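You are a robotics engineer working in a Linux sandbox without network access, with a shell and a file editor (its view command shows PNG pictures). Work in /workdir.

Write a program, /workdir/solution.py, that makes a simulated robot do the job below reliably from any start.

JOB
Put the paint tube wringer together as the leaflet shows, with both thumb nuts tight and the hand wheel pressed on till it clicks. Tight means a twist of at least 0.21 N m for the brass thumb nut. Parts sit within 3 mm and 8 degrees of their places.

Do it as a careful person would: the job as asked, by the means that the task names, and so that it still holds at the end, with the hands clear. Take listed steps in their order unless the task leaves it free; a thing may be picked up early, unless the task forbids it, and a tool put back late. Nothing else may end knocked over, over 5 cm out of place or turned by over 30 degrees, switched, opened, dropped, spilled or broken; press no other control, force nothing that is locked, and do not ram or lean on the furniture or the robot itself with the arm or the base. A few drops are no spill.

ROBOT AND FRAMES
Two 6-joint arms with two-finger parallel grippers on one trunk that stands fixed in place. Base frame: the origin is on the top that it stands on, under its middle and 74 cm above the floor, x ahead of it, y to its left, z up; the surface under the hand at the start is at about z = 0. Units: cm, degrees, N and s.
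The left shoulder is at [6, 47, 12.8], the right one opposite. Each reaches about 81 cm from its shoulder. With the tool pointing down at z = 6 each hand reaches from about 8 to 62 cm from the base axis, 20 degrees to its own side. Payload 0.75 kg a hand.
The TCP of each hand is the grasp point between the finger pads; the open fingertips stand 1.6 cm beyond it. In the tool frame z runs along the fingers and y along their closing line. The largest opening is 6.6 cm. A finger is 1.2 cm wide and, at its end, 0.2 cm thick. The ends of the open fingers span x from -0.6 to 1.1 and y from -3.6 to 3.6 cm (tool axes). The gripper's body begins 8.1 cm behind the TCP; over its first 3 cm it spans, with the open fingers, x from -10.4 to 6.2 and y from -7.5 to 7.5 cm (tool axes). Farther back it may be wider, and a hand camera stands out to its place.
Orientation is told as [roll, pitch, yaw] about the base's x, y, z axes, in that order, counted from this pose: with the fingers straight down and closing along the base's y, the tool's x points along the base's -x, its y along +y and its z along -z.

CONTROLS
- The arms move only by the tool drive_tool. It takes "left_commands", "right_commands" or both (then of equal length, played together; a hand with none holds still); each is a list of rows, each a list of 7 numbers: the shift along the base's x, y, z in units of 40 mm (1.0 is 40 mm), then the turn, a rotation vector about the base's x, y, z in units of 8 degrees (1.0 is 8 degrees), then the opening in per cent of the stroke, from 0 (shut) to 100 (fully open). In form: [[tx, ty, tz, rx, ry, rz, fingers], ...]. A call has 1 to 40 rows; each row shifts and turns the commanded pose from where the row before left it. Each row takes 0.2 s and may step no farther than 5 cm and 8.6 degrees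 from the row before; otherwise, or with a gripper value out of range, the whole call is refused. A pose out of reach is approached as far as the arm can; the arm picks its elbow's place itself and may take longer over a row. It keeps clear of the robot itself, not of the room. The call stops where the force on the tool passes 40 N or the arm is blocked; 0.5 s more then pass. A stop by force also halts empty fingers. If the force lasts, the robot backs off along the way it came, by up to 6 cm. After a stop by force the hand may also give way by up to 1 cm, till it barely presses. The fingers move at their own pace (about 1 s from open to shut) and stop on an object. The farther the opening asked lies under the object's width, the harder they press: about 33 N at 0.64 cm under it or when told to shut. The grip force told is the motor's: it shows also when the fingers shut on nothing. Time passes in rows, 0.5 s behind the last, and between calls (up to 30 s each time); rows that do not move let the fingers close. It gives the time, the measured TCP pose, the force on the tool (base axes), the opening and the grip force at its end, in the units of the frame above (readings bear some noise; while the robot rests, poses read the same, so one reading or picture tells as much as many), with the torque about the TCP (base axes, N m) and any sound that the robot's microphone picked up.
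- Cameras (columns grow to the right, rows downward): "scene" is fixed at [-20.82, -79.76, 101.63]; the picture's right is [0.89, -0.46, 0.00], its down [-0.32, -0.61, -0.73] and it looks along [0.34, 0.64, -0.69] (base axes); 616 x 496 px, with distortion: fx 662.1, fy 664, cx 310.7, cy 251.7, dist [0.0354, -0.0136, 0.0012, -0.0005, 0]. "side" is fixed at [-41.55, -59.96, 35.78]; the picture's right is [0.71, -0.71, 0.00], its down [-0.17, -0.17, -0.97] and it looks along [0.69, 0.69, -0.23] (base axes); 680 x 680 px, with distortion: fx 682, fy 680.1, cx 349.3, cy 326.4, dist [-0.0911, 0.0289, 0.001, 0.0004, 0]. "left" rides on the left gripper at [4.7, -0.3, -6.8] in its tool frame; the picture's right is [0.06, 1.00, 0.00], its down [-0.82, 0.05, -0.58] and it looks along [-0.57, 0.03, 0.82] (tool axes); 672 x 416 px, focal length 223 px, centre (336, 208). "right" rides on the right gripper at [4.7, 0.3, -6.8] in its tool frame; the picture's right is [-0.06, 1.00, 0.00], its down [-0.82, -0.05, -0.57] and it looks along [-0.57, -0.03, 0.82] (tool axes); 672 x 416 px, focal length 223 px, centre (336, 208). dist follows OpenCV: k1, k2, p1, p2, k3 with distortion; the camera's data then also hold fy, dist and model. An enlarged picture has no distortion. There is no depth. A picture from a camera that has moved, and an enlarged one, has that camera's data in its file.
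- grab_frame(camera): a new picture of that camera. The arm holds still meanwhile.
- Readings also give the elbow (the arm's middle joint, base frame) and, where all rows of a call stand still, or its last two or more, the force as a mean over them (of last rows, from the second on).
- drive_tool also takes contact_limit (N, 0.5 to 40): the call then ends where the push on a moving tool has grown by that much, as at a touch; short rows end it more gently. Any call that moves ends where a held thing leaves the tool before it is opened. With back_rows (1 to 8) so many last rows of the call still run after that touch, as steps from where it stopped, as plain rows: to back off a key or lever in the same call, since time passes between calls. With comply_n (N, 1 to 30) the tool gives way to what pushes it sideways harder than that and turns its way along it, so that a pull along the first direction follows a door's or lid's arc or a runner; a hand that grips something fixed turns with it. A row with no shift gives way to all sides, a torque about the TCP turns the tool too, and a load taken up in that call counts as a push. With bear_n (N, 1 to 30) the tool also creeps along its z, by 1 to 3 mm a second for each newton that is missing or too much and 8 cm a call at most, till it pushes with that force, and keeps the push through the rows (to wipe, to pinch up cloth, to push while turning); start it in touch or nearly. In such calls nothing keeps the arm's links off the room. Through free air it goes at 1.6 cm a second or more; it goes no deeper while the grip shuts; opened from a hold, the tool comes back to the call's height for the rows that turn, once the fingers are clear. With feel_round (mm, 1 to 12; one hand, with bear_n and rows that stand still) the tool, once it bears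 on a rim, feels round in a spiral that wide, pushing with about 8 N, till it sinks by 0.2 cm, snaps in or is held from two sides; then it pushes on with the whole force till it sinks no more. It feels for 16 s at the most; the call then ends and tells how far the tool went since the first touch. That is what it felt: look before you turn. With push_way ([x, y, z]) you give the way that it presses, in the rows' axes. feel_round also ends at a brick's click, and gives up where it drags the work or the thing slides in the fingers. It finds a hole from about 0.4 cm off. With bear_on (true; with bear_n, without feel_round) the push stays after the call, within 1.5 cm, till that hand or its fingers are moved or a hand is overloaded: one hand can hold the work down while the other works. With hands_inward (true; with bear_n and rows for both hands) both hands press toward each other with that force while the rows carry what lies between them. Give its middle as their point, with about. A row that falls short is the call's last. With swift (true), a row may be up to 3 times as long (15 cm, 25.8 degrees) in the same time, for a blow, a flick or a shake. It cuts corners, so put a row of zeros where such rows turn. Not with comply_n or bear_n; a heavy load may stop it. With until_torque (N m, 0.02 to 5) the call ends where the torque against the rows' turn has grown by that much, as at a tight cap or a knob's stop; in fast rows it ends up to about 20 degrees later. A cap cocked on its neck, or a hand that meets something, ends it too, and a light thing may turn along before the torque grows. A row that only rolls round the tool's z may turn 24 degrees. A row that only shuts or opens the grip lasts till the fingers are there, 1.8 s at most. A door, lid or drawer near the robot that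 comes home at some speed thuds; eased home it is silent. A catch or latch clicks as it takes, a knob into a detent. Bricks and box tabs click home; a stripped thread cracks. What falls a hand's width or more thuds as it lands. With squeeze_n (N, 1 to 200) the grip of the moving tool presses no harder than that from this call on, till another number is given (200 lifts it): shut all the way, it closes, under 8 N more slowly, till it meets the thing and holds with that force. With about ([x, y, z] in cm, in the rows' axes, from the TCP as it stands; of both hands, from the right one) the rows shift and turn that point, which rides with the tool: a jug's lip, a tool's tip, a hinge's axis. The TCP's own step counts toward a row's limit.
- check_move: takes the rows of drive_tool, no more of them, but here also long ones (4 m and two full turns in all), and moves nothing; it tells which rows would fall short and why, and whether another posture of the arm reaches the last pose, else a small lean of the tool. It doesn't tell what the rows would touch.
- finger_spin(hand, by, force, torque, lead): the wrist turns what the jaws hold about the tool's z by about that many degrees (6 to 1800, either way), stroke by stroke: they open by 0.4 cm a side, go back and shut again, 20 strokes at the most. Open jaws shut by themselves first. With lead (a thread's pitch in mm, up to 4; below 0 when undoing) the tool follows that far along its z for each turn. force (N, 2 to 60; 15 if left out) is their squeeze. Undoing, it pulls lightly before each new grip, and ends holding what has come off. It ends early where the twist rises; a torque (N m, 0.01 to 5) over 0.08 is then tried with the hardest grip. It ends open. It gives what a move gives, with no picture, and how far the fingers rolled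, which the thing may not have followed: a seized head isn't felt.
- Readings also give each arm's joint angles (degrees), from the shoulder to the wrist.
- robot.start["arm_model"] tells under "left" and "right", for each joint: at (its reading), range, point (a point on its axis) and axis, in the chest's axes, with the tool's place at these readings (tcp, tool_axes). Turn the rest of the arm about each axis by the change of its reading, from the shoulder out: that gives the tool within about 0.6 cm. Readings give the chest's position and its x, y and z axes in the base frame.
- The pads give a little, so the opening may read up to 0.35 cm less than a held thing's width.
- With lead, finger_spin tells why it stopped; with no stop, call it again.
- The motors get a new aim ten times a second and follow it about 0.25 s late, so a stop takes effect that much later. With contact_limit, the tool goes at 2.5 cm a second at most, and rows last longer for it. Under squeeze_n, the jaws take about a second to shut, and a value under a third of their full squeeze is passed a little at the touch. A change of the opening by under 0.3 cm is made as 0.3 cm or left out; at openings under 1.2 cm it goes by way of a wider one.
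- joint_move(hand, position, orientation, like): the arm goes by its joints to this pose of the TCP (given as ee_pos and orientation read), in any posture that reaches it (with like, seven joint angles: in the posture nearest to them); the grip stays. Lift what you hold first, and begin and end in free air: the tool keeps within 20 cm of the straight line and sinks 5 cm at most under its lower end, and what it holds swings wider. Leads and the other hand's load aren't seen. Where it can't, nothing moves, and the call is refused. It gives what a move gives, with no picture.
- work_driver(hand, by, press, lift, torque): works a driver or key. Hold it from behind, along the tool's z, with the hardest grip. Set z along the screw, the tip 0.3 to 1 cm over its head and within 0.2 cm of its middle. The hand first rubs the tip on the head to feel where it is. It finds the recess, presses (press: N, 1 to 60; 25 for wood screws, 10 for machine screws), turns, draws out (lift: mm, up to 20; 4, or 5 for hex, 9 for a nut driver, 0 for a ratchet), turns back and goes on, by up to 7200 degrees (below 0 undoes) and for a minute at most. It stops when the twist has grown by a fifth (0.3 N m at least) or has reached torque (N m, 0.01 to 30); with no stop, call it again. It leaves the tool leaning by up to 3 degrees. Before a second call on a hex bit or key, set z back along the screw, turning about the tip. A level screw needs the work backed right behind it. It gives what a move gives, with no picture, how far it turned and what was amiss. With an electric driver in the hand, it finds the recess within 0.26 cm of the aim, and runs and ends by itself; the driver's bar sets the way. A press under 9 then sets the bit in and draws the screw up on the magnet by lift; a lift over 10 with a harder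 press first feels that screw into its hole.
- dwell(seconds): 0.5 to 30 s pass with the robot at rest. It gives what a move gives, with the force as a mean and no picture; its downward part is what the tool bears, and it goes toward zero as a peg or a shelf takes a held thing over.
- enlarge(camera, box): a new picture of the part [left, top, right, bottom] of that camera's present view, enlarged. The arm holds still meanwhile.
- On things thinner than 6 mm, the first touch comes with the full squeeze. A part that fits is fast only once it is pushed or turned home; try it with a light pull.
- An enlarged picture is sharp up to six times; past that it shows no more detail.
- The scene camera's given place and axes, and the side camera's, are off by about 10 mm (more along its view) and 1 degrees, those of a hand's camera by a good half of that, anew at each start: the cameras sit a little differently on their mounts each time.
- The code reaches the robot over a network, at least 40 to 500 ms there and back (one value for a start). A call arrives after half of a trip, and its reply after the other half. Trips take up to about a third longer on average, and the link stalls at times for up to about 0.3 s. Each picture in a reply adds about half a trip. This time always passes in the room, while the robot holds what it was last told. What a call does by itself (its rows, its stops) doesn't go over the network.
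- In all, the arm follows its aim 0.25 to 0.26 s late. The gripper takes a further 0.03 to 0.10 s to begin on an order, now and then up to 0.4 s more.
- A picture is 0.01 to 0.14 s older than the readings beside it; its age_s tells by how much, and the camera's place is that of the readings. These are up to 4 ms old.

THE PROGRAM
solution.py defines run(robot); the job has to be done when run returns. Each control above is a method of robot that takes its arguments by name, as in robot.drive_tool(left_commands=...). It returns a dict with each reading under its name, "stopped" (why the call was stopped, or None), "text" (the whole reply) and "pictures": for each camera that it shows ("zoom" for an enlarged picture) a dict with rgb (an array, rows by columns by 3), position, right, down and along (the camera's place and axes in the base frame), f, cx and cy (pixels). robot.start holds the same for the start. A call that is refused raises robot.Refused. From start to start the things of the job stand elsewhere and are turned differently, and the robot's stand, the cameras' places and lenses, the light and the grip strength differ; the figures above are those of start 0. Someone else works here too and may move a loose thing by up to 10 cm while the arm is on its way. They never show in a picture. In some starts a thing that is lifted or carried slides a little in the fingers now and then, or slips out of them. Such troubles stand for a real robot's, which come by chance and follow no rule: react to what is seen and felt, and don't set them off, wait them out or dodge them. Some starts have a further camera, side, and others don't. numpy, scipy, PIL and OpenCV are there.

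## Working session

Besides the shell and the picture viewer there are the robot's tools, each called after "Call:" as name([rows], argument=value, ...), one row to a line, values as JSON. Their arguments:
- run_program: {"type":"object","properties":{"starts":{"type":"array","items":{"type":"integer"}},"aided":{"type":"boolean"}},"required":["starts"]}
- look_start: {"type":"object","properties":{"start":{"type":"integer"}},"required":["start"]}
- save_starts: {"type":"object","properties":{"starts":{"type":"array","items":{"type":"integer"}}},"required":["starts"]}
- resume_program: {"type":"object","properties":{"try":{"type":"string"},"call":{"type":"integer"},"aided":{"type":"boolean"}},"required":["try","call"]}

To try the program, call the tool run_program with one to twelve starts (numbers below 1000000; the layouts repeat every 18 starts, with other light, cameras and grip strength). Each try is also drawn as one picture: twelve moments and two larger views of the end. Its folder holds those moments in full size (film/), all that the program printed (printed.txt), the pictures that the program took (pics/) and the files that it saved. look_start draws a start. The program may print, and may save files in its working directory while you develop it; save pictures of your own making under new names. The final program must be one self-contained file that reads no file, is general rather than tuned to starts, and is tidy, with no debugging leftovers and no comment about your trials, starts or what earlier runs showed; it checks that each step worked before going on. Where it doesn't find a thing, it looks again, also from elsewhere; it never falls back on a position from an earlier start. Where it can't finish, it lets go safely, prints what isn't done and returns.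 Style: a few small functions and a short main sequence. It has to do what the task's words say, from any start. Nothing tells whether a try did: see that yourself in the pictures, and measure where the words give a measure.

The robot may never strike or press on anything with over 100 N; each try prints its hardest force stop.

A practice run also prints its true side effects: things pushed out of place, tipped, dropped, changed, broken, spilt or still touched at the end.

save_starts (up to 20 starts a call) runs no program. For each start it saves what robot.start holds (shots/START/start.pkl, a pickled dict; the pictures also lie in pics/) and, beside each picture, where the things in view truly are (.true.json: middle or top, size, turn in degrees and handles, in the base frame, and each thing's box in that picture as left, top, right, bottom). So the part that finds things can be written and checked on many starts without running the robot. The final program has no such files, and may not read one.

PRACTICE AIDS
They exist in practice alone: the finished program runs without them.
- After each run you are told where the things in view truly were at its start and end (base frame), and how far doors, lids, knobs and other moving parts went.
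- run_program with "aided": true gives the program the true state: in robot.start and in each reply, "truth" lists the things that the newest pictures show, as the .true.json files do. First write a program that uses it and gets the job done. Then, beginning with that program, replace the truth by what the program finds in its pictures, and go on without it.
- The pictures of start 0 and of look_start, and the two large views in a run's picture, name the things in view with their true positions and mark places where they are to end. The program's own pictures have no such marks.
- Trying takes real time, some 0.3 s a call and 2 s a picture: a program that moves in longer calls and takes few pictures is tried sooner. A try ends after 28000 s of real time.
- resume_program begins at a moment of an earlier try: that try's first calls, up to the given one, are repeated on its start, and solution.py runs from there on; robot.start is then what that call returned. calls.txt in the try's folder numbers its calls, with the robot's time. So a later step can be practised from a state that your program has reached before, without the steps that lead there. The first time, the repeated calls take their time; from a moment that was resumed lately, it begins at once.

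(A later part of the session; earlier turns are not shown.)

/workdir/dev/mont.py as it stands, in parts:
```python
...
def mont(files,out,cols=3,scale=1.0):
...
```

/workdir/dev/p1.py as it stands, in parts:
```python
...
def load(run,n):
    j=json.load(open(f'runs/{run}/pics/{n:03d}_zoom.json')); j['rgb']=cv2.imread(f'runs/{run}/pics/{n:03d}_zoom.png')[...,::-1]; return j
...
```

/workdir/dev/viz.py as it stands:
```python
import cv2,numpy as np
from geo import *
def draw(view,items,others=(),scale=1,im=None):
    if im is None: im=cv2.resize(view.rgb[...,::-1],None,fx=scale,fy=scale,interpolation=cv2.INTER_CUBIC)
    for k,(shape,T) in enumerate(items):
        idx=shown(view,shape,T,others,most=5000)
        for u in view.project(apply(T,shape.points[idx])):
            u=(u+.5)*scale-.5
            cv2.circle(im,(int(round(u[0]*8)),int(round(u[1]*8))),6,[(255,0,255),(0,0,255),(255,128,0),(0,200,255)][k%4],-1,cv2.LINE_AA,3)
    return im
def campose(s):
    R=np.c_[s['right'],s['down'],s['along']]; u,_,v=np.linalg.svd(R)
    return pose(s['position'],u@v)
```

Call:
run_program(starts=[1,3,4,6,7,8,9,10,14,17], aided=true)

```text
start 1: the program ran to its end; ended at 143 s after 79 calls; force stops 0; side effects: none; picture: runs/012_start1/film.png
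truly, at the start (base frame, cm): brass roller middle [25.0, 28.2, 2.4], turned -54.0 degrees; steel roller middle [31.5, 29.0, 2.4], turned -56.0 degrees; white spacer block middle [17.0, 3.4, 0.7], turned -153.0 degrees; red pressure block middle [10.0, -13.7, 0.7], turned 137.0 degrees; white spacer block middle [20.1, -9.5, 0.8], turned -100.0 degrees; red pressure block middle [11.5, -23.8, 0.7], turned -179.0 degrees; bridge plate middle [39.5, 29.0, 1.8], turned -90.0 degrees; tube bed middle [41.1, -6.0, 3.0], turned -70.0 degrees; brass thumb nut middle [12.6, 3.7, 0.7], turned 175.0 degrees; brass thumb nut middle [31.8, -20.8, 1.3], turned -15.0 degrees; hand wheel middle [37.3, -17.9, 2.1], turned -2.0 degrees; wringer frame middle [29.0, 9.0, 6.5], turned -90.0 degrees; wringer board middle [33.0, 9.0, 1.3], turned -90.0 degrees; wringer leaflet middle [57.9, -1.2, 13.3], turned -88.0 degrees
truly, at the end (base frame, cm): brass roller middle [25.0, 28.2, 2.4], turned -54.0 degrees; steel roller middle [31.5, 29.0, 2.4], turned -56.0 degrees; white spacer block middle [17.0, 3.4, 0.7], turned -153.0 degrees; red pressure block middle [10.0, -13.7, 0.7], turned 137.0 degrees; white spacer block middle [20.1, -9.5, 0.8], turned -100.0 degrees; red pressure block middle [11.5, -23.8, 0.7], turned -179.0 degrees; bridge plate middle [39.5, 29.0, 1.8], turned -90.0 degrees; tube bed middle [41.1, -6.0, 3.0], turned -70.0 degrees; brass thumb nut middle [12.6, 3.7, 0.7], turned 175.0 degrees; brass thumb nut middle [31.8, -20.8, 1.3], turned -15.0 degrees; hand wheel middle [37.3, -17.9, 2.1], turned -2.0 degrees; wringer frame middle [29.0, 9.0, 6.5], turned -90.0 degrees; wringer board middle [33.0, 9.0, 1.3], turned -90.0 degrees

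start 3: the program ran to its end; ended at 123 s after 77 calls; force stops 0; side effects: none; picture: runs/012_start3/film.png
truly, at the start (base frame, cm): brass roller middle [20.0, 23.2, 2.4], turned -56.0 degrees; steel roller middle [26.5, 24.0, 2.4], turned -57.0 degrees; white spacer block middle [15.0, 2.7, 0.8], turned -150.0 degrees; red pressure block middle [23.9, -23.6, 1.3], turned -50.0 degrees; white spacer block middle [25.6, -12.8, 1.3], turned 33.0 degrees; red pressure block middle [15.0, -29.8, 0.7], turned 52.0 degrees; bridge plate middle [34.5, 24.0, 1.8], turned -90.0 degrees; tube bed middle [34.9, 7.7, 3.0], turned 1.0 degrees; brass thumb nut middle [28.6, -6.4, 1.3], turned 81.0 degrees; brass thumb nut middle [1.8, -18.4, 0.7], turned -30.0 degrees; hand wheel middle [39.3, -24.6, 2.1], turned -102.0 degrees; wringer frame middle [24.0, 4.0, 6.5], turned -90.0 degrees; wringer board middle [28.0, 4.0, 1.3], turned -90.0 degrees; wringer leaflet middle [54.1, -1.0, 13.3], turned -92.0 degrees
truly, at the end (base frame, cm): brass roller middle [20.0, 23.2, 2.4], turned -56.0 degrees; steel roller middle [26.5, 24.0, 2.4], turned -57.0 degrees; white spacer block middle [15.0, 2.7, 0.8], turned -150.0 degrees; red pressure block middle [23.9, -23.6, 1.3], turned -50.0 degrees; white spacer block middle [25.6, -12.8, 1.3], turned 33.0 degrees; red pressure block middle [15.0, -29.8, 0.7], turned 52.0 degrees; bridge plate middle [34.5, 24.0, 1.8], turned -90.0 degrees; tube bed middle [34.9, 7.7, 3.0], turned 1.0 degrees; brass thumb nut middle [28.6, -6.4, 1.3], turned 81.0 degrees; brass thumb nut middle [1.8, -18.4, 0.7], turned -30.0 degrees; hand wheel middle [39.3, -24.6, 2.1], turned -102.0 degrees; wringer frame middle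 [24.0, 4.0, 6.5], turned -90.0 degrees; wringer board middle [28.0, 4.0, 1.3], turned -90.0 degrees; saucer leaflet middle [57.9, 51.5, 13.3], turned -90.0 degrees

start 4: the program ran to its end; ended at 131 s after 77 calls; force stops 0; side effects: none; picture: runs/012_start4/film.png
truly, at the start (base frame, cm): brass roller middle [25.0, 28.2, 2.4], turned -55.0 degrees; steel roller middle [31.5, 29.0, 2.4], turned -56.0 degrees; white spacer block middle [13.1, 3.3, 0.7], turned -155.0 degrees; red pressure block middle [31.3, -11.9, 1.3], turned -102.0 degrees; white spacer block middle [20.6, -8.3, 1.1], turned 70.0 degrees; red pressure block middle [18.3, -21.0, 0.7], turned 179.0 degrees; bridge plate middle [39.5, 29.0, 1.8], turned -90.0 degrees; tube bed middle [42.1, 3.0, 3.0], turned 81.0 degrees; brass thumb nut middle [29.6, -2.0, 1.3], turned -119.0 degrees; brass thumb nut middle [13.9, -11.7, 0.7], turned 105.0 degrees; hand wheel middle [46.7, -23.1, 1.7], turned -113.0 degrees; wringer frame middle [29.0, 9.0, 6.5], turned -90.0 degrees; wringer board middle [33.0, 9.0, 1.3], turned -90.0 degrees; wringer leaflet middle [57.9, 11.2, 13.3], turned -92.0 degrees
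truly, at the end (base frame, cm): brass roller middle [25.0, 28.2, 2.4], turned -55.0 degrees; steel roller middle [31.5, 29.0, 2.4], turned -56.0 degrees; white spacer block middle [13.1, 3.3, 0.7], turned -155.0 degrees; red pressure block middle [31.3, -11.9, 1.3], turned -102.0 degrees; white spacer block middle [20.6, -8.3, 1.1], turned 70.0 degrees; red pressure block middle [18.3, -21.0, 0.7], turned 179.0 degrees; bridge plate middle [39.5, 29.0, 1.8], turned -90.0 degrees; tube bed middle [42.1, 3.0, 3.0], turned 81.0 degrees; brass thumb nut middle [29.6, -2.0, 1.3], turned -119.0 degrees; brass thumb nut middle [13.9, -11.7, 0.7], turned 105.0 degrees; hand wheel middle [46.7, -23.1, 1.7], turned -113.0 degrees; wringer frame middle [29.0, 9.0, 6.5], turned -90.0 degrees; wringer board middle [33.0, 9.0, 1.3], turned -90.0 degrees; wringer leaflet middle [57.9, 11.2, 13.3], turned -92.0 degrees

start 6: the program ran to its end; ended at 117 s after 78 calls; force stops 0; side effects: none; picture: runs/012_start6/film.png
truly, at the start (base frame, cm): brass roller middle [25.0, 23.2, 2.4], turned -54.0 degrees; steel roller middle [31.5, 24.0, 2.4], turned -55.0 degrees; white spacer block middle [16.5, -4.3, 0.7], turned 165.0 degrees; red pressure block middle [19.6, -20.6, 0.9], turned 24.0 degrees; white spacer block middle [20.1, -14.9, 0.9], turned -159.0 degrees; red pressure block middle [6.0, -21.9, 0.7], turned -129.0 degrees; bridge plate middle [39.5, 24.0, 1.8], turned -90.0 degrees; tube bed middle [40.1, -1.7, 3.0], turned 48.0 degrees; brass thumb nut middle [28.5, -6.7, 1.3], turned -170.0 degrees; brass thumb nut middle [31.2, -26.2, 1.3], turned -17.0 degrees; hand wheel middle [36.3, -18.1, 2.1], turned -13.0 degrees; wringer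 frame middle [29.0, 4.0, 6.5], turned -90.0 degrees; wringer board middle [33.0, 4.0, 1.3], turned -90.0 degrees; wringer leaflet middle [58.4, -3.2, 13.3], turned -94.0 degrees
truly, at the end (base frame, cm): brass roller middle [25.0, 23.2, 2.4], turned -54.0 degrees; steel roller middle [31.5, 24.0, 2.4], turned -55.0 degrees; white spacer block middle [16.5, -4.3, 0.7], turned 165.0 degrees; red pressure block middle [19.6, -20.6, 0.9], turned 24.0 degrees; white spacer block middle [20.1, -14.9, 0.9], turned -159.0 degrees; red pressure block middle [6.0, -21.9, 0.7], turned -129.0 degrees; bridge plate middle [39.5, 24.0, 1.8], turned -90.0 degrees; tube bed middle [40.1, -1.7, 3.0], turned 48.0 degrees; brass thumb nut middle [28.5, -6.7, 1.3], turned -170.0 degrees; brass thumb nut middle [31.2, -26.2, 1.3], turned -17.0 degrees; hand wheel middle [36.3, -18.1, 2.1], turned -13.0 degrees; wringer frame middle [29.0, 4.0, 6.5], turned -90.0 degrees; wringer board middle [33.0, 4.0, 1.3], turned -90.0 degrees

start 7: the program ran to its end; ended at 140 s after 79 calls; force stops 0; side effects: none; picture: runs/012_start7/film.png
truly, at the start (base frame, cm): brass roller middle [25.0, 28.2, 2.4], turned -55.0 degrees; steel roller middle [31.5, 29.0, 2.4], turned -56.0 degrees; white spacer block middle [20.2, -6.0, 0.8], turned -173.0 degrees; red pressure block middle [12.2, -13.4, 0.7], turned -82.0 degrees; white spacer block middle [31.0, -8.8, 1.3], turned -36.0 degrees; red pressure block middle [12.8, -28.5, 0.7], turned 23.0 degrees; bridge plate middle [39.5, 29.0, 1.8], turned -90.0 degrees; tube bed middle [38.3, -8.8, 3.0], turned 20.0 degrees; brass thumb nut middle [12.0, 4.1, 0.7], turned 138.0 degrees; brass thumb nut middle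 [31.1, -14.4, 1.3], turned 122.0 degrees; hand wheel middle [44.0, -17.1, 2.1], turned -56.0 degrees; wringer frame middle [29.0, 9.0, 6.5], turned -90.0 degrees; wringer board middle [33.0, 9.0, 1.3], turned -90.0 degrees; wringer leaflet middle [58.1, 9.5, 13.3], turned -92.0 degrees
truly, at the end (base frame, cm): brass roller middle [25.0, 28.2, 2.4], turned -55.0 degrees; steel roller middle [31.5, 29.0, 2.4], turned -56.0 degrees; white spacer block middle [20.2, -6.0, 0.8], turned -173.0 degrees; red pressure block middle [12.2, -13.4, 0.7], turned -82.0 degrees; white spacer block middle [31.0, -8.8, 1.3], turned -36.0 degrees; red pressure block middle [12.8, -28.5, 0.7], turned 23.0 degrees; bridge plate middle [39.5, 29.0, 1.8], turned -90.0 degrees; tube bed middle [38.3, -8.8, 3.0], turned 20.0 degrees; brass thumb nut middle [12.0, 4.1, 0.7], turned 138.0 degrees; brass thumb nut middle [31.1, -14.4, 1.3], turned 122.0 degrees; hand wheel middle [44.0, -17.1, 2.1], turned -56.0 degrees; wringer frame middle [29.0, 9.0, 6.5], turned -90.0 degrees; wringer board middle [33.0, 9.0, 1.3], turned -90.0 degrees

start 8: the program ran to its end; ended at 126 s after 80 calls; force stops 0; side effects: none; picture: runs/012_start8/film.png
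truly, at the start (base frame, cm): brass roller middle [20.0, 23.2, 2.4], turned -53.0 degrees; steel roller middle [26.5, 24.0, 2.4], turned -54.0 degrees; white spacer block middle [13.4, -9.0, 0.7], turned -179.0 degrees; red pressure block middle [25.6, -24.0, 1.3], turned 152.0 degrees; white spacer block middle [19.5, -13.7, 1.3], turned -90.0 degrees; red pressure block middle [9.6, -29.8, 0.7], turned -167.0 degrees; bridge plate middle [34.5, 24.0, 1.8], turned -90.0 degrees; tube bed middle [36.4, -15.6, 3.0], turned -147.0 degrees; brass thumb nut middle [18.1, -7.9, 1.3], turned 100.0 degrees; brass thumb nut middle [29.4, -18.4, 1.3], turned -79.0 degrees; hand wheel middle [36.7, -28.4, 1.7], turned 152.0 degrees; wringer frame middle [24.0, 4.0, 6.5], turned -90.0 degrees; wringer leaflet middle [51.5, 4.0, 13.3], turned -90.0 degrees; wringer board middle [28.0, 4.0, 1.3], turned -90.0 degrees
truly, at the end (base frame, cm): brass roller middle [20.0, 23.2, 2.4], turned -53.0 degrees; steel roller middle [26.5, 24.0, 2.4], turned -54.0 degrees; white spacer block middle [13.4, -9.0, 0.7], turned -179.0 degrees; red pressure block middle [25.6, -24.0, 1.3], turned 152.0 degrees; white spacer block middle [19.5, -13.7, 1.3], turned -90.0 degrees; red pressure block middle [9.6, -29.8, 0.7], turned -167.0 degrees; bridge plate middle [34.5, 24.0, 1.8], turned -90.0 degrees; tube bed middle [36.4, -15.6, 3.0], turned -147.0 degrees; brass thumb nut middle [18.1, -7.9, 1.3], turned 100.0 degrees; brass thumb nut middle [29.4, -18.4, 1.3], turned -79.0 degrees; hand wheel middle [36.7, -28.4, 1.7], turned 152.0 degrees; wringer frame middle [24.0, 4.0, 6.5], turned -90.0 degrees; wringer board middle [28.0, 4.0, 1.3], turned -90.0 degrees; saucer leaflet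 middle [57.9, 51.5, 13.3], turned -90.0 degrees; wringer leaflet middle [51.5, 4.0, 13.3], turned -90.0 degrees

start 9: the program ran to its end; ended at 119 s after 80 calls; force stops 0; side effects: none; picture: runs/012_start9/film.png
truly, at the start (base frame, cm): brass roller middle [25.0, 28.2, 2.4], turned -53.0 degrees; steel roller middle [31.5, 29.0, 2.4], turned -54.0 degrees; white spacer block middle [16.8, -3.1, 0.7], turned -172.0 degrees; red pressure block middle [29.8, -23.5, 0.9], turned -99.0 degrees; white spacer block middle [30.2, -9.2, 1.3], turned -90.0 degrees; red pressure block middle [23.6, -21.5, 1.3], turned 42.0 degrees; bridge plate middle [39.5, 29.0, 1.8], turned -90.0 degrees; tube bed middle [38.1, -3.4, 3.0], turned -32.0 degrees; brass thumb nut middle [25.5, -3.2, 1.3], turned -46.0 degrees; brass thumb nut middle [34.6, -24.9, 0.7], turned -122.0 degrees; hand wheel middle [50.0, -23.3, 1.5], turned 155.0 degrees; wringer frame middle [29.0, 9.0, 6.5], turned -90.0 degrees; wringer board middle [33.0, 9.0, 1.3], turned -90.0 degrees; wringer leaflet middle [59.2, 3.9, 13.3], turned -94.0 degrees
truly, at the end (base frame, cm): brass roller middle [25.0, 28.2, 2.4], turned -53.0 degrees; steel roller middle [31.5, 29.0, 2.4], turned -54.0 degrees; white spacer block middle [16.8, -3.1, 0.7], turned -172.0 degrees; red pressure block middle [29.8, -23.5, 0.9], turned -99.0 degrees; white spacer block middle [30.2, -9.2, 1.3], turned -90.0 degrees; red pressure block middle [23.6, -21.5, 1.3], turned 42.0 degrees; bridge plate middle [39.5, 29.0, 1.8], turned -90.0 degrees; tube bed middle [38.1, -3.4, 3.0], turned -32.0 degrees; brass thumb nut middle [25.5, -3.2, 1.3], turned -46.0 degrees; brass thumb nut middle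 [34.6, -24.9, 0.7], turned -122.0 degrees; hand wheel middle [50.0, -23.3, 1.5], turned 155.0 degrees; wringer frame middle [29.0, 9.0, 6.5], turned -90.0 degrees; wringer board middle [33.0, 9.0, 1.3], turned -90.0 degrees

start 10: the program ran to its end; ended at 131 s after 79 calls; force stops 0; side effects: none; picture: runs/012_start10/film.png
truly, at the start (base frame, cm): brass roller middle [25.0, 28.2, 2.4], turned -54.0 degrees; steel roller middle [31.5, 29.0, 2.4], turned -56.0 degrees; white spacer block middle [14.4, 1.2, 0.7], turned 40.0 degrees; red pressure block middle [11.2, -10.6, 0.7], turned 161.0 degrees; white spacer block middle [46.4, -15.7, 0.9], turned 172.0 degrees; red pressure block middle [13.9, -27.2, 0.7], turned -119.0 degrees; bridge plate middle [39.5, 29.0, 1.8], turned -90.0 degrees; tube bed middle [40.2, 2.1, 3.0], turned -93.0 degrees; brass thumb nut middle [16.1, -6.1, 0.7], turned 77.0 degrees; brass thumb nut middle [29.7, -16.9, 1.3], turned -88.0 degrees; hand wheel middle [37.4, -21.4, 2.1], turned -92.0 degrees; wringer frame middle [29.0, 9.0, 6.5], turned -90.0 degrees; wringer board middle [33.0, 9.0, 1.3], turned -90.0 degrees; wringer leaflet middle [59.2, 9.6, 13.3], turned -86.0 degrees
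truly, at the end (base frame, cm): brass roller middle [25.0, 28.2, 2.4], turned -54.0 degrees; steel roller middle [31.5, 29.0, 2.4], turned -56.0 degrees; white spacer block middle [14.4, 1.2, 0.7], turned 40.0 degrees; red pressure block middle [11.2, -10.6, 0.7], turned 161.0 degrees; white spacer block middle [46.4, -15.7, 0.9], turned 172.0 degrees; red pressure block middle [13.9, -27.2, 0.7], turned -119.0 degrees; bridge plate middle [39.5, 29.0, 1.8], turned -90.0 degrees; tube bed middle [40.2, 2.1, 3.0], turned -93.0 degrees; brass thumb nut middle [16.1, -6.1, 0.7], turned 77.0 degrees; brass thumb nut middle [29.7, -16.9, 1.3], turned -88.0 degrees; hand wheel middle [37.4, -21.4, 2.1], turned -92.0 degrees; wringer frame middle [29.0, 9.0, 6.5], turned -90.0 degrees; wringer board middle [33.0, 9.0, 1.3], turned -90.0 degrees

start 14: the program ran to its end; ended at 125 s after 78 calls; force stops 0; side effects: none; picture: runs/012_start14/film.png
truly, at the start (base frame, cm): brass roller middle [25.0, 28.2, 2.4], turned -54.0 degrees; steel roller middle [31.5, 29.0, 2.4], turned -56.0 degrees; white spacer block middle [29.8, -4.1, 1.3], turned -81.0 degrees; red pressure block middle [20.2, -11.9, 0.8], turned -13.0 degrees; white spacer block middle [32.3, -9.3, 1.3], turned -150.0 degrees; red pressure block middle [25.6, -25.4, 0.7], turned -103.0 degrees; bridge plate middle [39.5, 29.0, 1.8], turned -90.0 degrees; tube bed middle [40.2, 8.4, 3.0], turned -97.0 degrees; brass thumb nut middle [4.6, 7.2, 0.7], turned -103.0 degrees; brass thumb nut middle [29.7, -18.6, 1.3], turned 116.0 degrees; hand wheel middle [42.0, -24.7, 1.7], turned -156.0 degrees; wringer frame middle [29.0, 9.0, 6.5], turned -90.0 degrees; wringer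 board middle [33.0, 9.0, 1.3], turned -90.0 degrees; wringer leaflet middle [58.7, 1.1, 13.3], turned -84.0 degrees
truly, at the end (base frame, cm): brass roller middle [25.0, 28.2, 2.4], turned -54.0 degrees; steel roller middle [31.5, 29.0, 2.4], turned -56.0 degrees; white spacer block middle [29.8, -4.1, 1.3], turned -81.0 degrees; red pressure block middle [20.2, -11.9, 0.8], turned -13.0 degrees; white spacer block middle [32.3, -9.3, 1.3], turned -150.0 degrees; red pressure block middle [25.6, -25.4, 0.7], turned -103.0 degrees; bridge plate middle [39.5, 29.0, 1.8], turned -90.0 degrees; tube bed middle [40.2, 8.4, 3.0], turned -97.0 degrees; brass thumb nut middle [4.6, 7.2, 0.7], turned -103.0 degrees; brass thumb nut middle [29.7, -18.6, 1.3], turned 116.0 degrees; hand wheel middle [42.0, -24.7, 1.7], turned -156.0 degrees; wringer frame middle [29.0, 9.0, 6.5], turned -90.0 degrees; wringer board middle [33.0, 9.0, 1.3], turned -90.0 degrees

start 17: the program ran to its end; ended at 114 s after 78 calls; force stops 0; side effects: none; picture: runs/012_start17/film.png
truly, at the start (base frame, cm): brass roller middle [25.0, 28.2, 2.4], turned -56.0 degrees; steel roller middle [31.5, 29.0, 2.4], turned -57.0 degrees; white spacer block middle [20.5, -4.6, 1.1], turned -109.0 degrees; red pressure block middle [27.2, -26.6, 0.7], turned 21.0 degrees; white spacer block middle [21.3, -9.3, 1.3], turned -76.0 degrees; red pressure block middle [17.0, -25.6, 0.7], turned -13.0 degrees; bridge plate middle [39.5, 29.0, 1.8], turned -90.0 degrees; tube bed middle [41.6, 13.9, 3.0], turned 97.0 degrees; brass thumb nut middle [13.1, 4.3, 0.7], turned 32.0 degrees; brass thumb nut middle [16.9, -15.5, 0.7], turned 172.0 degrees; hand wheel middle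 [42.3, -16.8, 2.1], turned -46.0 degrees; wringer frame middle [29.0, 9.0, 6.5], turned -90.0 degrees; wringer board middle [33.0, 9.0, 1.3], turned -90.0 degrees; wringer leaflet middle [60.0, 4.7, 13.3], turned -91.0 degrees; saucer leaflet middle [62.8, 56.5, 13.3], turned -90.0 degrees
truly, at the end (base frame, cm): brass roller middle [25.0, 28.2, 2.4], turned -56.0 degrees; steel roller middle [31.5, 29.0, 2.4], turned -57.0 degrees; white spacer block middle [20.5, -4.6, 1.1], turned -109.0 degrees; red pressure block middle [27.2, -26.6, 0.7], turned 21.0 degrees; white spacer block middle [21.3, -9.3, 1.3], turned -76.0 degrees; red pressure block middle [17.0, -25.6, 0.7], turned -13.0 degrees; bridge plate middle [39.5, 29.0, 1.8], turned -90.0 degrees; tube bed middle [41.6, 13.9, 3.0], turned 97.0 degrees; brass thumb nut middle [13.1, 4.3, 0.7], turned 32.0 degrees; brass thumb nut middle [16.9, -15.5, 0.7], turned 172.0 degrees; hand wheel middle [42.3, -16.8, 2.1], turned -46.0 degrees; wringer frame middle [29.0, 9.0, 6.5], turned -90.0 degrees; wringer board middle [33.0, 9.0, 1.3], turned -90.0 degrees
```

```bash
cd /workdir; cat > dev/t.py <<'E'
import sys; sys.path.insert(0,'dev')
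from viz import *; from mont import mont
import pickle
S=[s for st in (7,9) for s in pickle.load(open(f'runs/012_start{st}/log.pkl','rb'))[1] if s['tag']=='survey']
mont([s['rgb'][...,::-1] for s in S],'v/a.png',4,.75)
E
python dev/t.py
```

```text
(no output)
```

View /workdir/v/a.png

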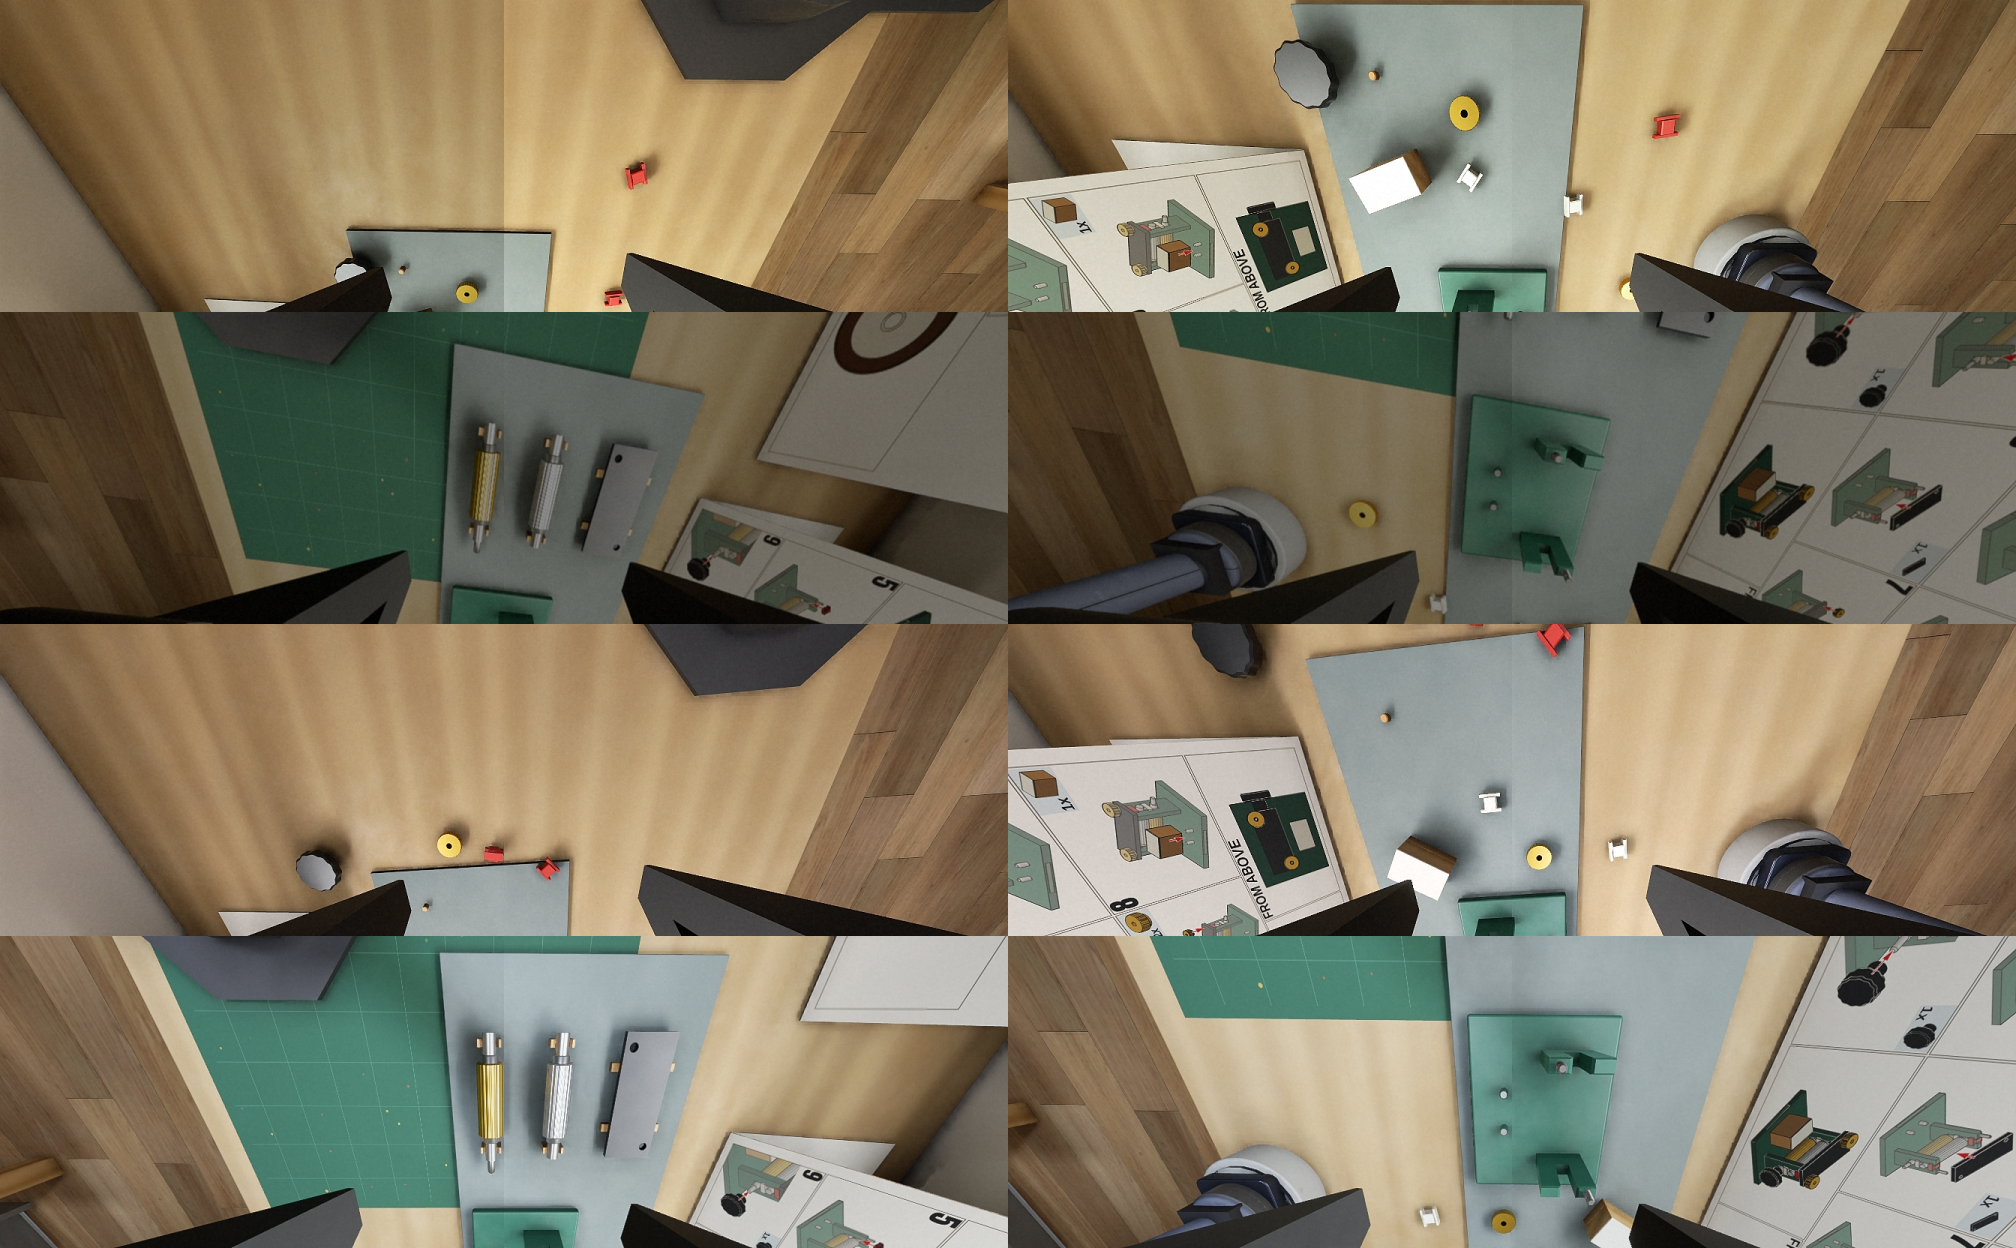

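```bash
cd /workdir; ls; ls dev; cat dev/geo.py
```

```text
dev
pics
runs
shots
solution.py
start0
v
an1.py
an2.py
an3.py
arm0.py
base0.py
base1.py
bundle.py
f1.py
f2.py
f3.py
f4.py
f5.py
frame_fit.pkl
frame_fit2.pkl
g1.pkl
g1.py
g2.pkl
g2.py
geo.py
kin0.py
mont.py
p1.pkl
p1.py
p2.pkl
p2.py
t.py
viz.py
x1.py
x2.py
x3.py
x4.py
import cv2
import numpy as np
from scipy.spatial import ConvexHull
from scipy.spatial.transform import Rotation

X, Y, Z = np.eye(3)


# ---------------------------------------------------------------- poses

def unit(v):
    return v / np.linalg.norm(v, axis=-1, keepdims=True)


def turn(axis, degrees):
    return Rotation.from_rotvec(np.radians(degrees) * np.asarray(axis, float)).as_matrix()


def rotvec(R):
    return Rotation.from_matrix(R).as_rotvec()


def pose(p=(0, 0, 0), R=np.eye(3)):
    T = np.eye(4)
    T[:3, :3], T[:3, 3] = R, p
    return T


def inv(T):
    return pose(-T[:3, :3].T @ T[:3, 3], T[:3, :3].T)


def apply(T, points):
    return np.asarray(points, float) @ T[:3, :3].T + T[:3, 3]


def twist(T):
    """A pose as six numbers: shift and rotation vector."""
    return np.r_[T[:3, 3], rotvec(T[:3, :3])]


def untwist(v):
    return pose(v[:3], Rotation.from_rotvec(v[3:]).as_matrix())


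# ---------------------------------------------------------------- shapes

def box(x, y, z):
    return np.array([(a, b, c) for a in x for b in y for c in z], float)


def lathe(rings, at=(0, 0), sides=40):
    """Corners of a convex round body about z, from (height, radius) pairs."""
    a = np.arange(sides) * 2 * np.pi / sides
    return np.vstack([np.c_[at[0] + r * np.cos(a), at[1] + r * np.sin(a), np.full(sides, z)] for z, r in rings])


class Shape:
    """A union of convex bodies, with points along its edges to compare with pictures."""

    def __init__(self, bodies, spacing, holes=(), plain=()):
        hulls = [ConvexHull(b) for b in [*bodies, *plain]]
        self.corners = np.vstack([h.points[h.vertices] for h in hulls])
        self.planes = [np.unique(h.equations.round(6), axis=0) for h in hulls]
        rows = [self.edge_points(h, spacing) for h in hulls[:len(bodies)]]
        rows = np.vstack(rows) if rows else np.zeros((0, 12))
        rows = rows[self.stands_out(rows)]
        for centre, radius, up in holes:
            a = np.linspace(0, 2 * np.pi, int(12 * radius / spacing) + 8, endpoint=False)
            out = np.c_[np.cos(a), np.sin(a), 0 * a]
            rows = np.vstack([rows, np.c_[centre + radius * out, np.cross(Z, out), np.tile(np.r_[0, 0, up, 0, 0, up], (len(a), 1))]])
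        self.points, self.along, self.n1, self.n2 = np.split(rows, 4, axis=1)
        bend = (self.n1 * self.n2).sum(1)
        self.sharp = (bend < 0.915) | (bend > 0.999999)

    @staticmethod
    def edge_points(hull, spacing):
        rows, normals = [], hull.equations[:, :3]
        for i, (corners, beside) in enumerate(zip(hull.simplices, hull.neighbors)):
            for k, j in enumerate(beside):
                if j > i and normals[i] @ normals[j] < 0.9999:
                    a, b = hull.points[np.delete(corners, k)]
                    n = int(np.linalg.norm(b - a) / spacing + (0.618 * len(rows)) % 1) or int(len(rows) % 2 == 0)
                    t = (np.arange(n)[:, None] + 0.5) / max(n, 1)
                    rows.append(np.c_[a + t * (b - a), np.tile(np.r_[unit(b - a), normals[i], normals[j]], (n, 1))])
        return np.vstack(rows)

    def stands_out(self, rows):
        """Tells the edges of the union from those that are buried or lie flush with another body."""
        p, along, n1, n2 = np.split(rows, 4, axis=1)
        filled = 0
        for a in (np.arange(16) + 0.5) * np.pi / 8:
            filled = filled + self.inside(p + 0.01 * (np.cos(a) * n1 + np.sin(a) * np.cross(along, n1)))
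        covered = self.inside(p + 0.01 * unit(n1 + n2))
        return (filled < 16) & ((filled < 8) | (filled > 9) | (~covered & ((n1 * n2).sum(1) > 0.9)))

    def inside(self, points, margin=0.0):
        hit = np.zeros(len(points), bool)
        for planes in self.planes:
            hit |= (points @ planes[:, :3].T + planes[:, 3]).max(1) < margin
        return hit

    def hides(self, eye, points, margin=-0.015):
        """Which of the points this shape hides from the eye (all in its own axes)."""
        hidden = np.zeros(len(points), bool)
        for planes in self.planes:
            start = planes[:, :3] @ eye + planes[:, 3] - margin
            rate = (points - eye) @ planes[:, :3].T
            t = -start / np.where(abs(rate) < 1e-9, 1e-9, rate)
            hidden |= np.where(rate < 0, t, 0).max(1) < np.where(rate >= 0, t, 1).min(1).clip(max=1)
        return hidden

    def facing(self, eye):
        """Edge points that show from the eye if nothing is in the way, and which of them are outline."""
        a, b = ((eye - self.points) * self.n1).sum(1) > 0, ((eye - self.points) * self.n2).sum(1) > 0
        return (a != b) | (a & b & self.sharp), a != b


# ---------------------------------------------------------------- pictures

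class View:
    """One picture. Poses that are fitted to it are in the camera's axes."""

    def __init__(self, picture):
        self.rgb = np.ascontiguousarray(picture['rgb'])
        self.f, self.centre = picture['f'], np.array([picture['cx'], picture['cy']]) - 0.5
        self.size = np.array(self.rgb.shape[1::-1])
        self.tone = np.sqrt(self.rgb.astype(np.float32) / np.float32(max(np.percentile(self.rgb[::4, ::4], 90), 60)) + 0.01)
        self.blurred = {}

    def smooth(self, sigma):
        if sigma not in self.blurred:
            self.blurred[sigma] = cv2.GaussianBlur(self.tone, (0, 0), sigma)
        return self.blurred[sigma]

    def project(self, points):
        return self.centre + self.f * points[..., :2] / np.maximum(points[..., 2:], 0.3)

    def ray(self, pixel):
        d = (np.asarray(pixel, float) - self.centre) / self.f
        return np.concatenate([d, np.ones_like(d[..., :1])], -1)

    def within(self, pixels, border=3):
        return ((pixels > border) & (pixels < self.size - 1 - border)).all(-1)


def shown(view, shape, T, others=(), most=700):
    """Indices of the shape's edge points that the view shows at pose T, among other (shape, pose, margin)."""
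    eye = inv(T)[:3, 3]
    index = np.flatnonzero(shape.facing(eye)[0])
    index = index[view.within(view.project(apply(T, shape.points[index])))]
    if len(index) > 2 * most:
        index = index[np.linspace(0, len(index) - 1, 2 * most).astype(int)]
    index = index[~shape.hides(eye, shape.points[index])]
    for other, U, margin in others:
        index = index[~other.hides(inv(U)[:3, 3], apply(inv(U) @ T, shape.points[index]), margin)]
    return index


def trace(view, shape, T, index):
    """Pixels of edge points, the directions across the edges, and how far each moves across per twist of the shape."""
    p = shape.points[index]
    c = apply(T, p)
    uv = view.project(c)
    along = unit(view.project(c + 0.01 * shape.along[index] @ T[:3, :3].T) - uv + 1e-12)
    across = along[:, ::-1] * [-1, 1]
    g = view.f / c[:, 2:] * np.c_[across, -(across * c[:, :2]).sum(1) / c[:, 2]] @ T[:3, :3]
    return uv, across, np.c_[g, np.cross(p, g)]


def steps_across(view, uv, across, reach):
    """Offsets along each point's cross line, and the strength of the colour step there (zero off the peaks)."""
    stride = max(1.0, reach / 12)
    s = np.arange(-int(reach / stride) - 2, int(reach / stride) + 3) * stride
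    image = view.smooth(round(0.7 * stride, 1))
    profile = 0
    for side in (-2 * stride, 0, 2 * stride):
        at = (uv + side * across[:, ::-1] * [-1, 1])[:, None] + s[:, None] * across[:, None]
        profile = profile + cv2.remap(image, at.astype(np.float32), None, cv2.INTER_LINEAR, borderMode=cv2.BORDER_REPLICATE)
    g = np.linalg.norm(profile[:, 2:] - profile[:, :-2], axis=2) / 3
    a, b, c = g[:, :-2], g[:, 1:-1], g[:, 2:]
    peak = (b > a) & (b >= c)
    offset = s[2:-2] + stride * 0.5 * (a - c) / np.minimum(a - 2 * b + c, -1e-9) * peak
    return offset, peak * b ** 2 / (b ** 2 + 0.05 ** 2)


def fit(view, shape, T, others=(), reaches=(16, 8, 4, 2.5), prior=None):
    """Moves pose T till the shape's edges lie on the picture's. Gives the pose and the share of edge that agrees.
    prior is (pose, six spreads in the shape's axes) and holds what the picture leaves open."""
    base, spread = prior or (T, [3, 3, 3, 0.5, 0.5, 0.5])
    hold = 1 / np.asarray(spread, float) ** 2
    for reach in reaches:
        index = shown(view, shape, T, others)
        if len(index) < 12:
            return T, 0.0
        uv, across, _ = trace(view, shape, T, index)
        offset, strength = steps_across(view, uv, across, reach)
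        for sigma in reach * np.array([0.6, 0.5, 0.4, 0.3, 0.3]):
            now, _, J = trace(view, shape, T, index)
            miss = offset - ((now - uv) * across).sum(1)[:, None]
            like = strength * np.exp(-0.5 * (miss / sigma) ** 2)
            share = like / (like.sum(1, keepdims=True) + 0.15)
            w = 0.3 / sigma ** 2
            H = w * (J.T * share.sum(1)) @ J + np.diag(hold)
            T = T @ untwist(np.linalg.solve(H, w * J.T @ (share * miss).sum(1) - hold * twist(inv(base) @ T)))
    return T, agreement(view, shape, T, shown(view, shape, T, others))


def agreement(view, shape, T, index):
    if len(index) < 12:
        return 0.0
    uv, across, _ = trace(view, shape, T, index)
    offset, strength = steps_across(view, uv, across, 3)
    return float((strength * np.exp(-0.5 * (offset / 1.2) ** 2)).max(1).mean())


def edge_maps(view, scale):
    """For eight directions, how strong an edge lies near each pixel of the picture shrunk by scale."""
    image = cv2.GaussianBlur(cv2.resize(view.tone, None, fx=1 / scale, fy=1 / scale, interpolation=cv2.INTER_AREA), (0, 0), 0.6)
    gx, gy = cv2.Sobel(image, -1, 1, 0) / 4, cv2.Sobel(image, -1, 0, 1) / 4
    xx, yy, xy = (gx * gx).sum(2), (gy * gy).sum(2), (gx * gy).sum(2)
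    power, maps = xx + yy + 1e-9, []
    for a in np.arange(8) * np.pi / 8:
        aligned = (xx * np.cos(a) ** 2 + yy * np.sin(a) ** 2 + xy * np.sin(2 * a)) / power
        strength = (power / (power + 0.1 ** 2) * aligned ** 4).astype(np.float32)
        maps.append(cv2.GaussianBlur(cv2.dilate(strength, np.ones((2, 2))), (0, 0), 0.9))
    return np.array(maps)


def search(view, shape, guesses, doubt, others=(), keep=5):
    """Slides each guessed pose over the picture by up to doubt cm, and gives the best few."""
    per_cm = view.f / np.mean([T[2, 3] for T in guesses])
    scale = max(1.0, per_cm * np.linalg.norm(np.ptp(shape.corners, axis=0)) ** 0.7 / 36)
    n = int(doubt * per_cm / scale / 1.5) + 1
    shifts = (np.mgrid[-n:n + 1, -n:n + 1].reshape(2, -1).T * 1.5).round().astype(int)
    pad = 2 * n + 2
    maps = np.pad(edge_maps(view, scale), ((0, 0), (pad, pad), (pad, pad)))
    ranked = []
    for T in guesses:
        index = shown(view, shape, T, others, most=70)
        if len(index) >= 12:
            uv, across, _ = trace(view, shape, T, index)
            u, v = ((uv + 0.5) / scale + 0.5).astype(int).T + pad
            k = (np.arctan2(across[:, 1], across[:, 0]) * 8 / np.pi).round().astype(int) % 8
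            score = maps.take(np.ravel_multi_index((k, v, u), maps.shape) + (shifts @ [1, maps.shape[2]])[:, None]).mean(1)
            middle = uv.mean(0)
            a, b = unit(view.ray(middle)), unit(view.ray(middle + scale * shifts[score.argmax()]))
            ranked.append((score.max(), untwist(np.r_[0, 0, 0, np.cross(a, b)]) @ T))
    return [T for _, T in sorted(ranked, key=lambda r: -r[0])[:keep]], scale
```

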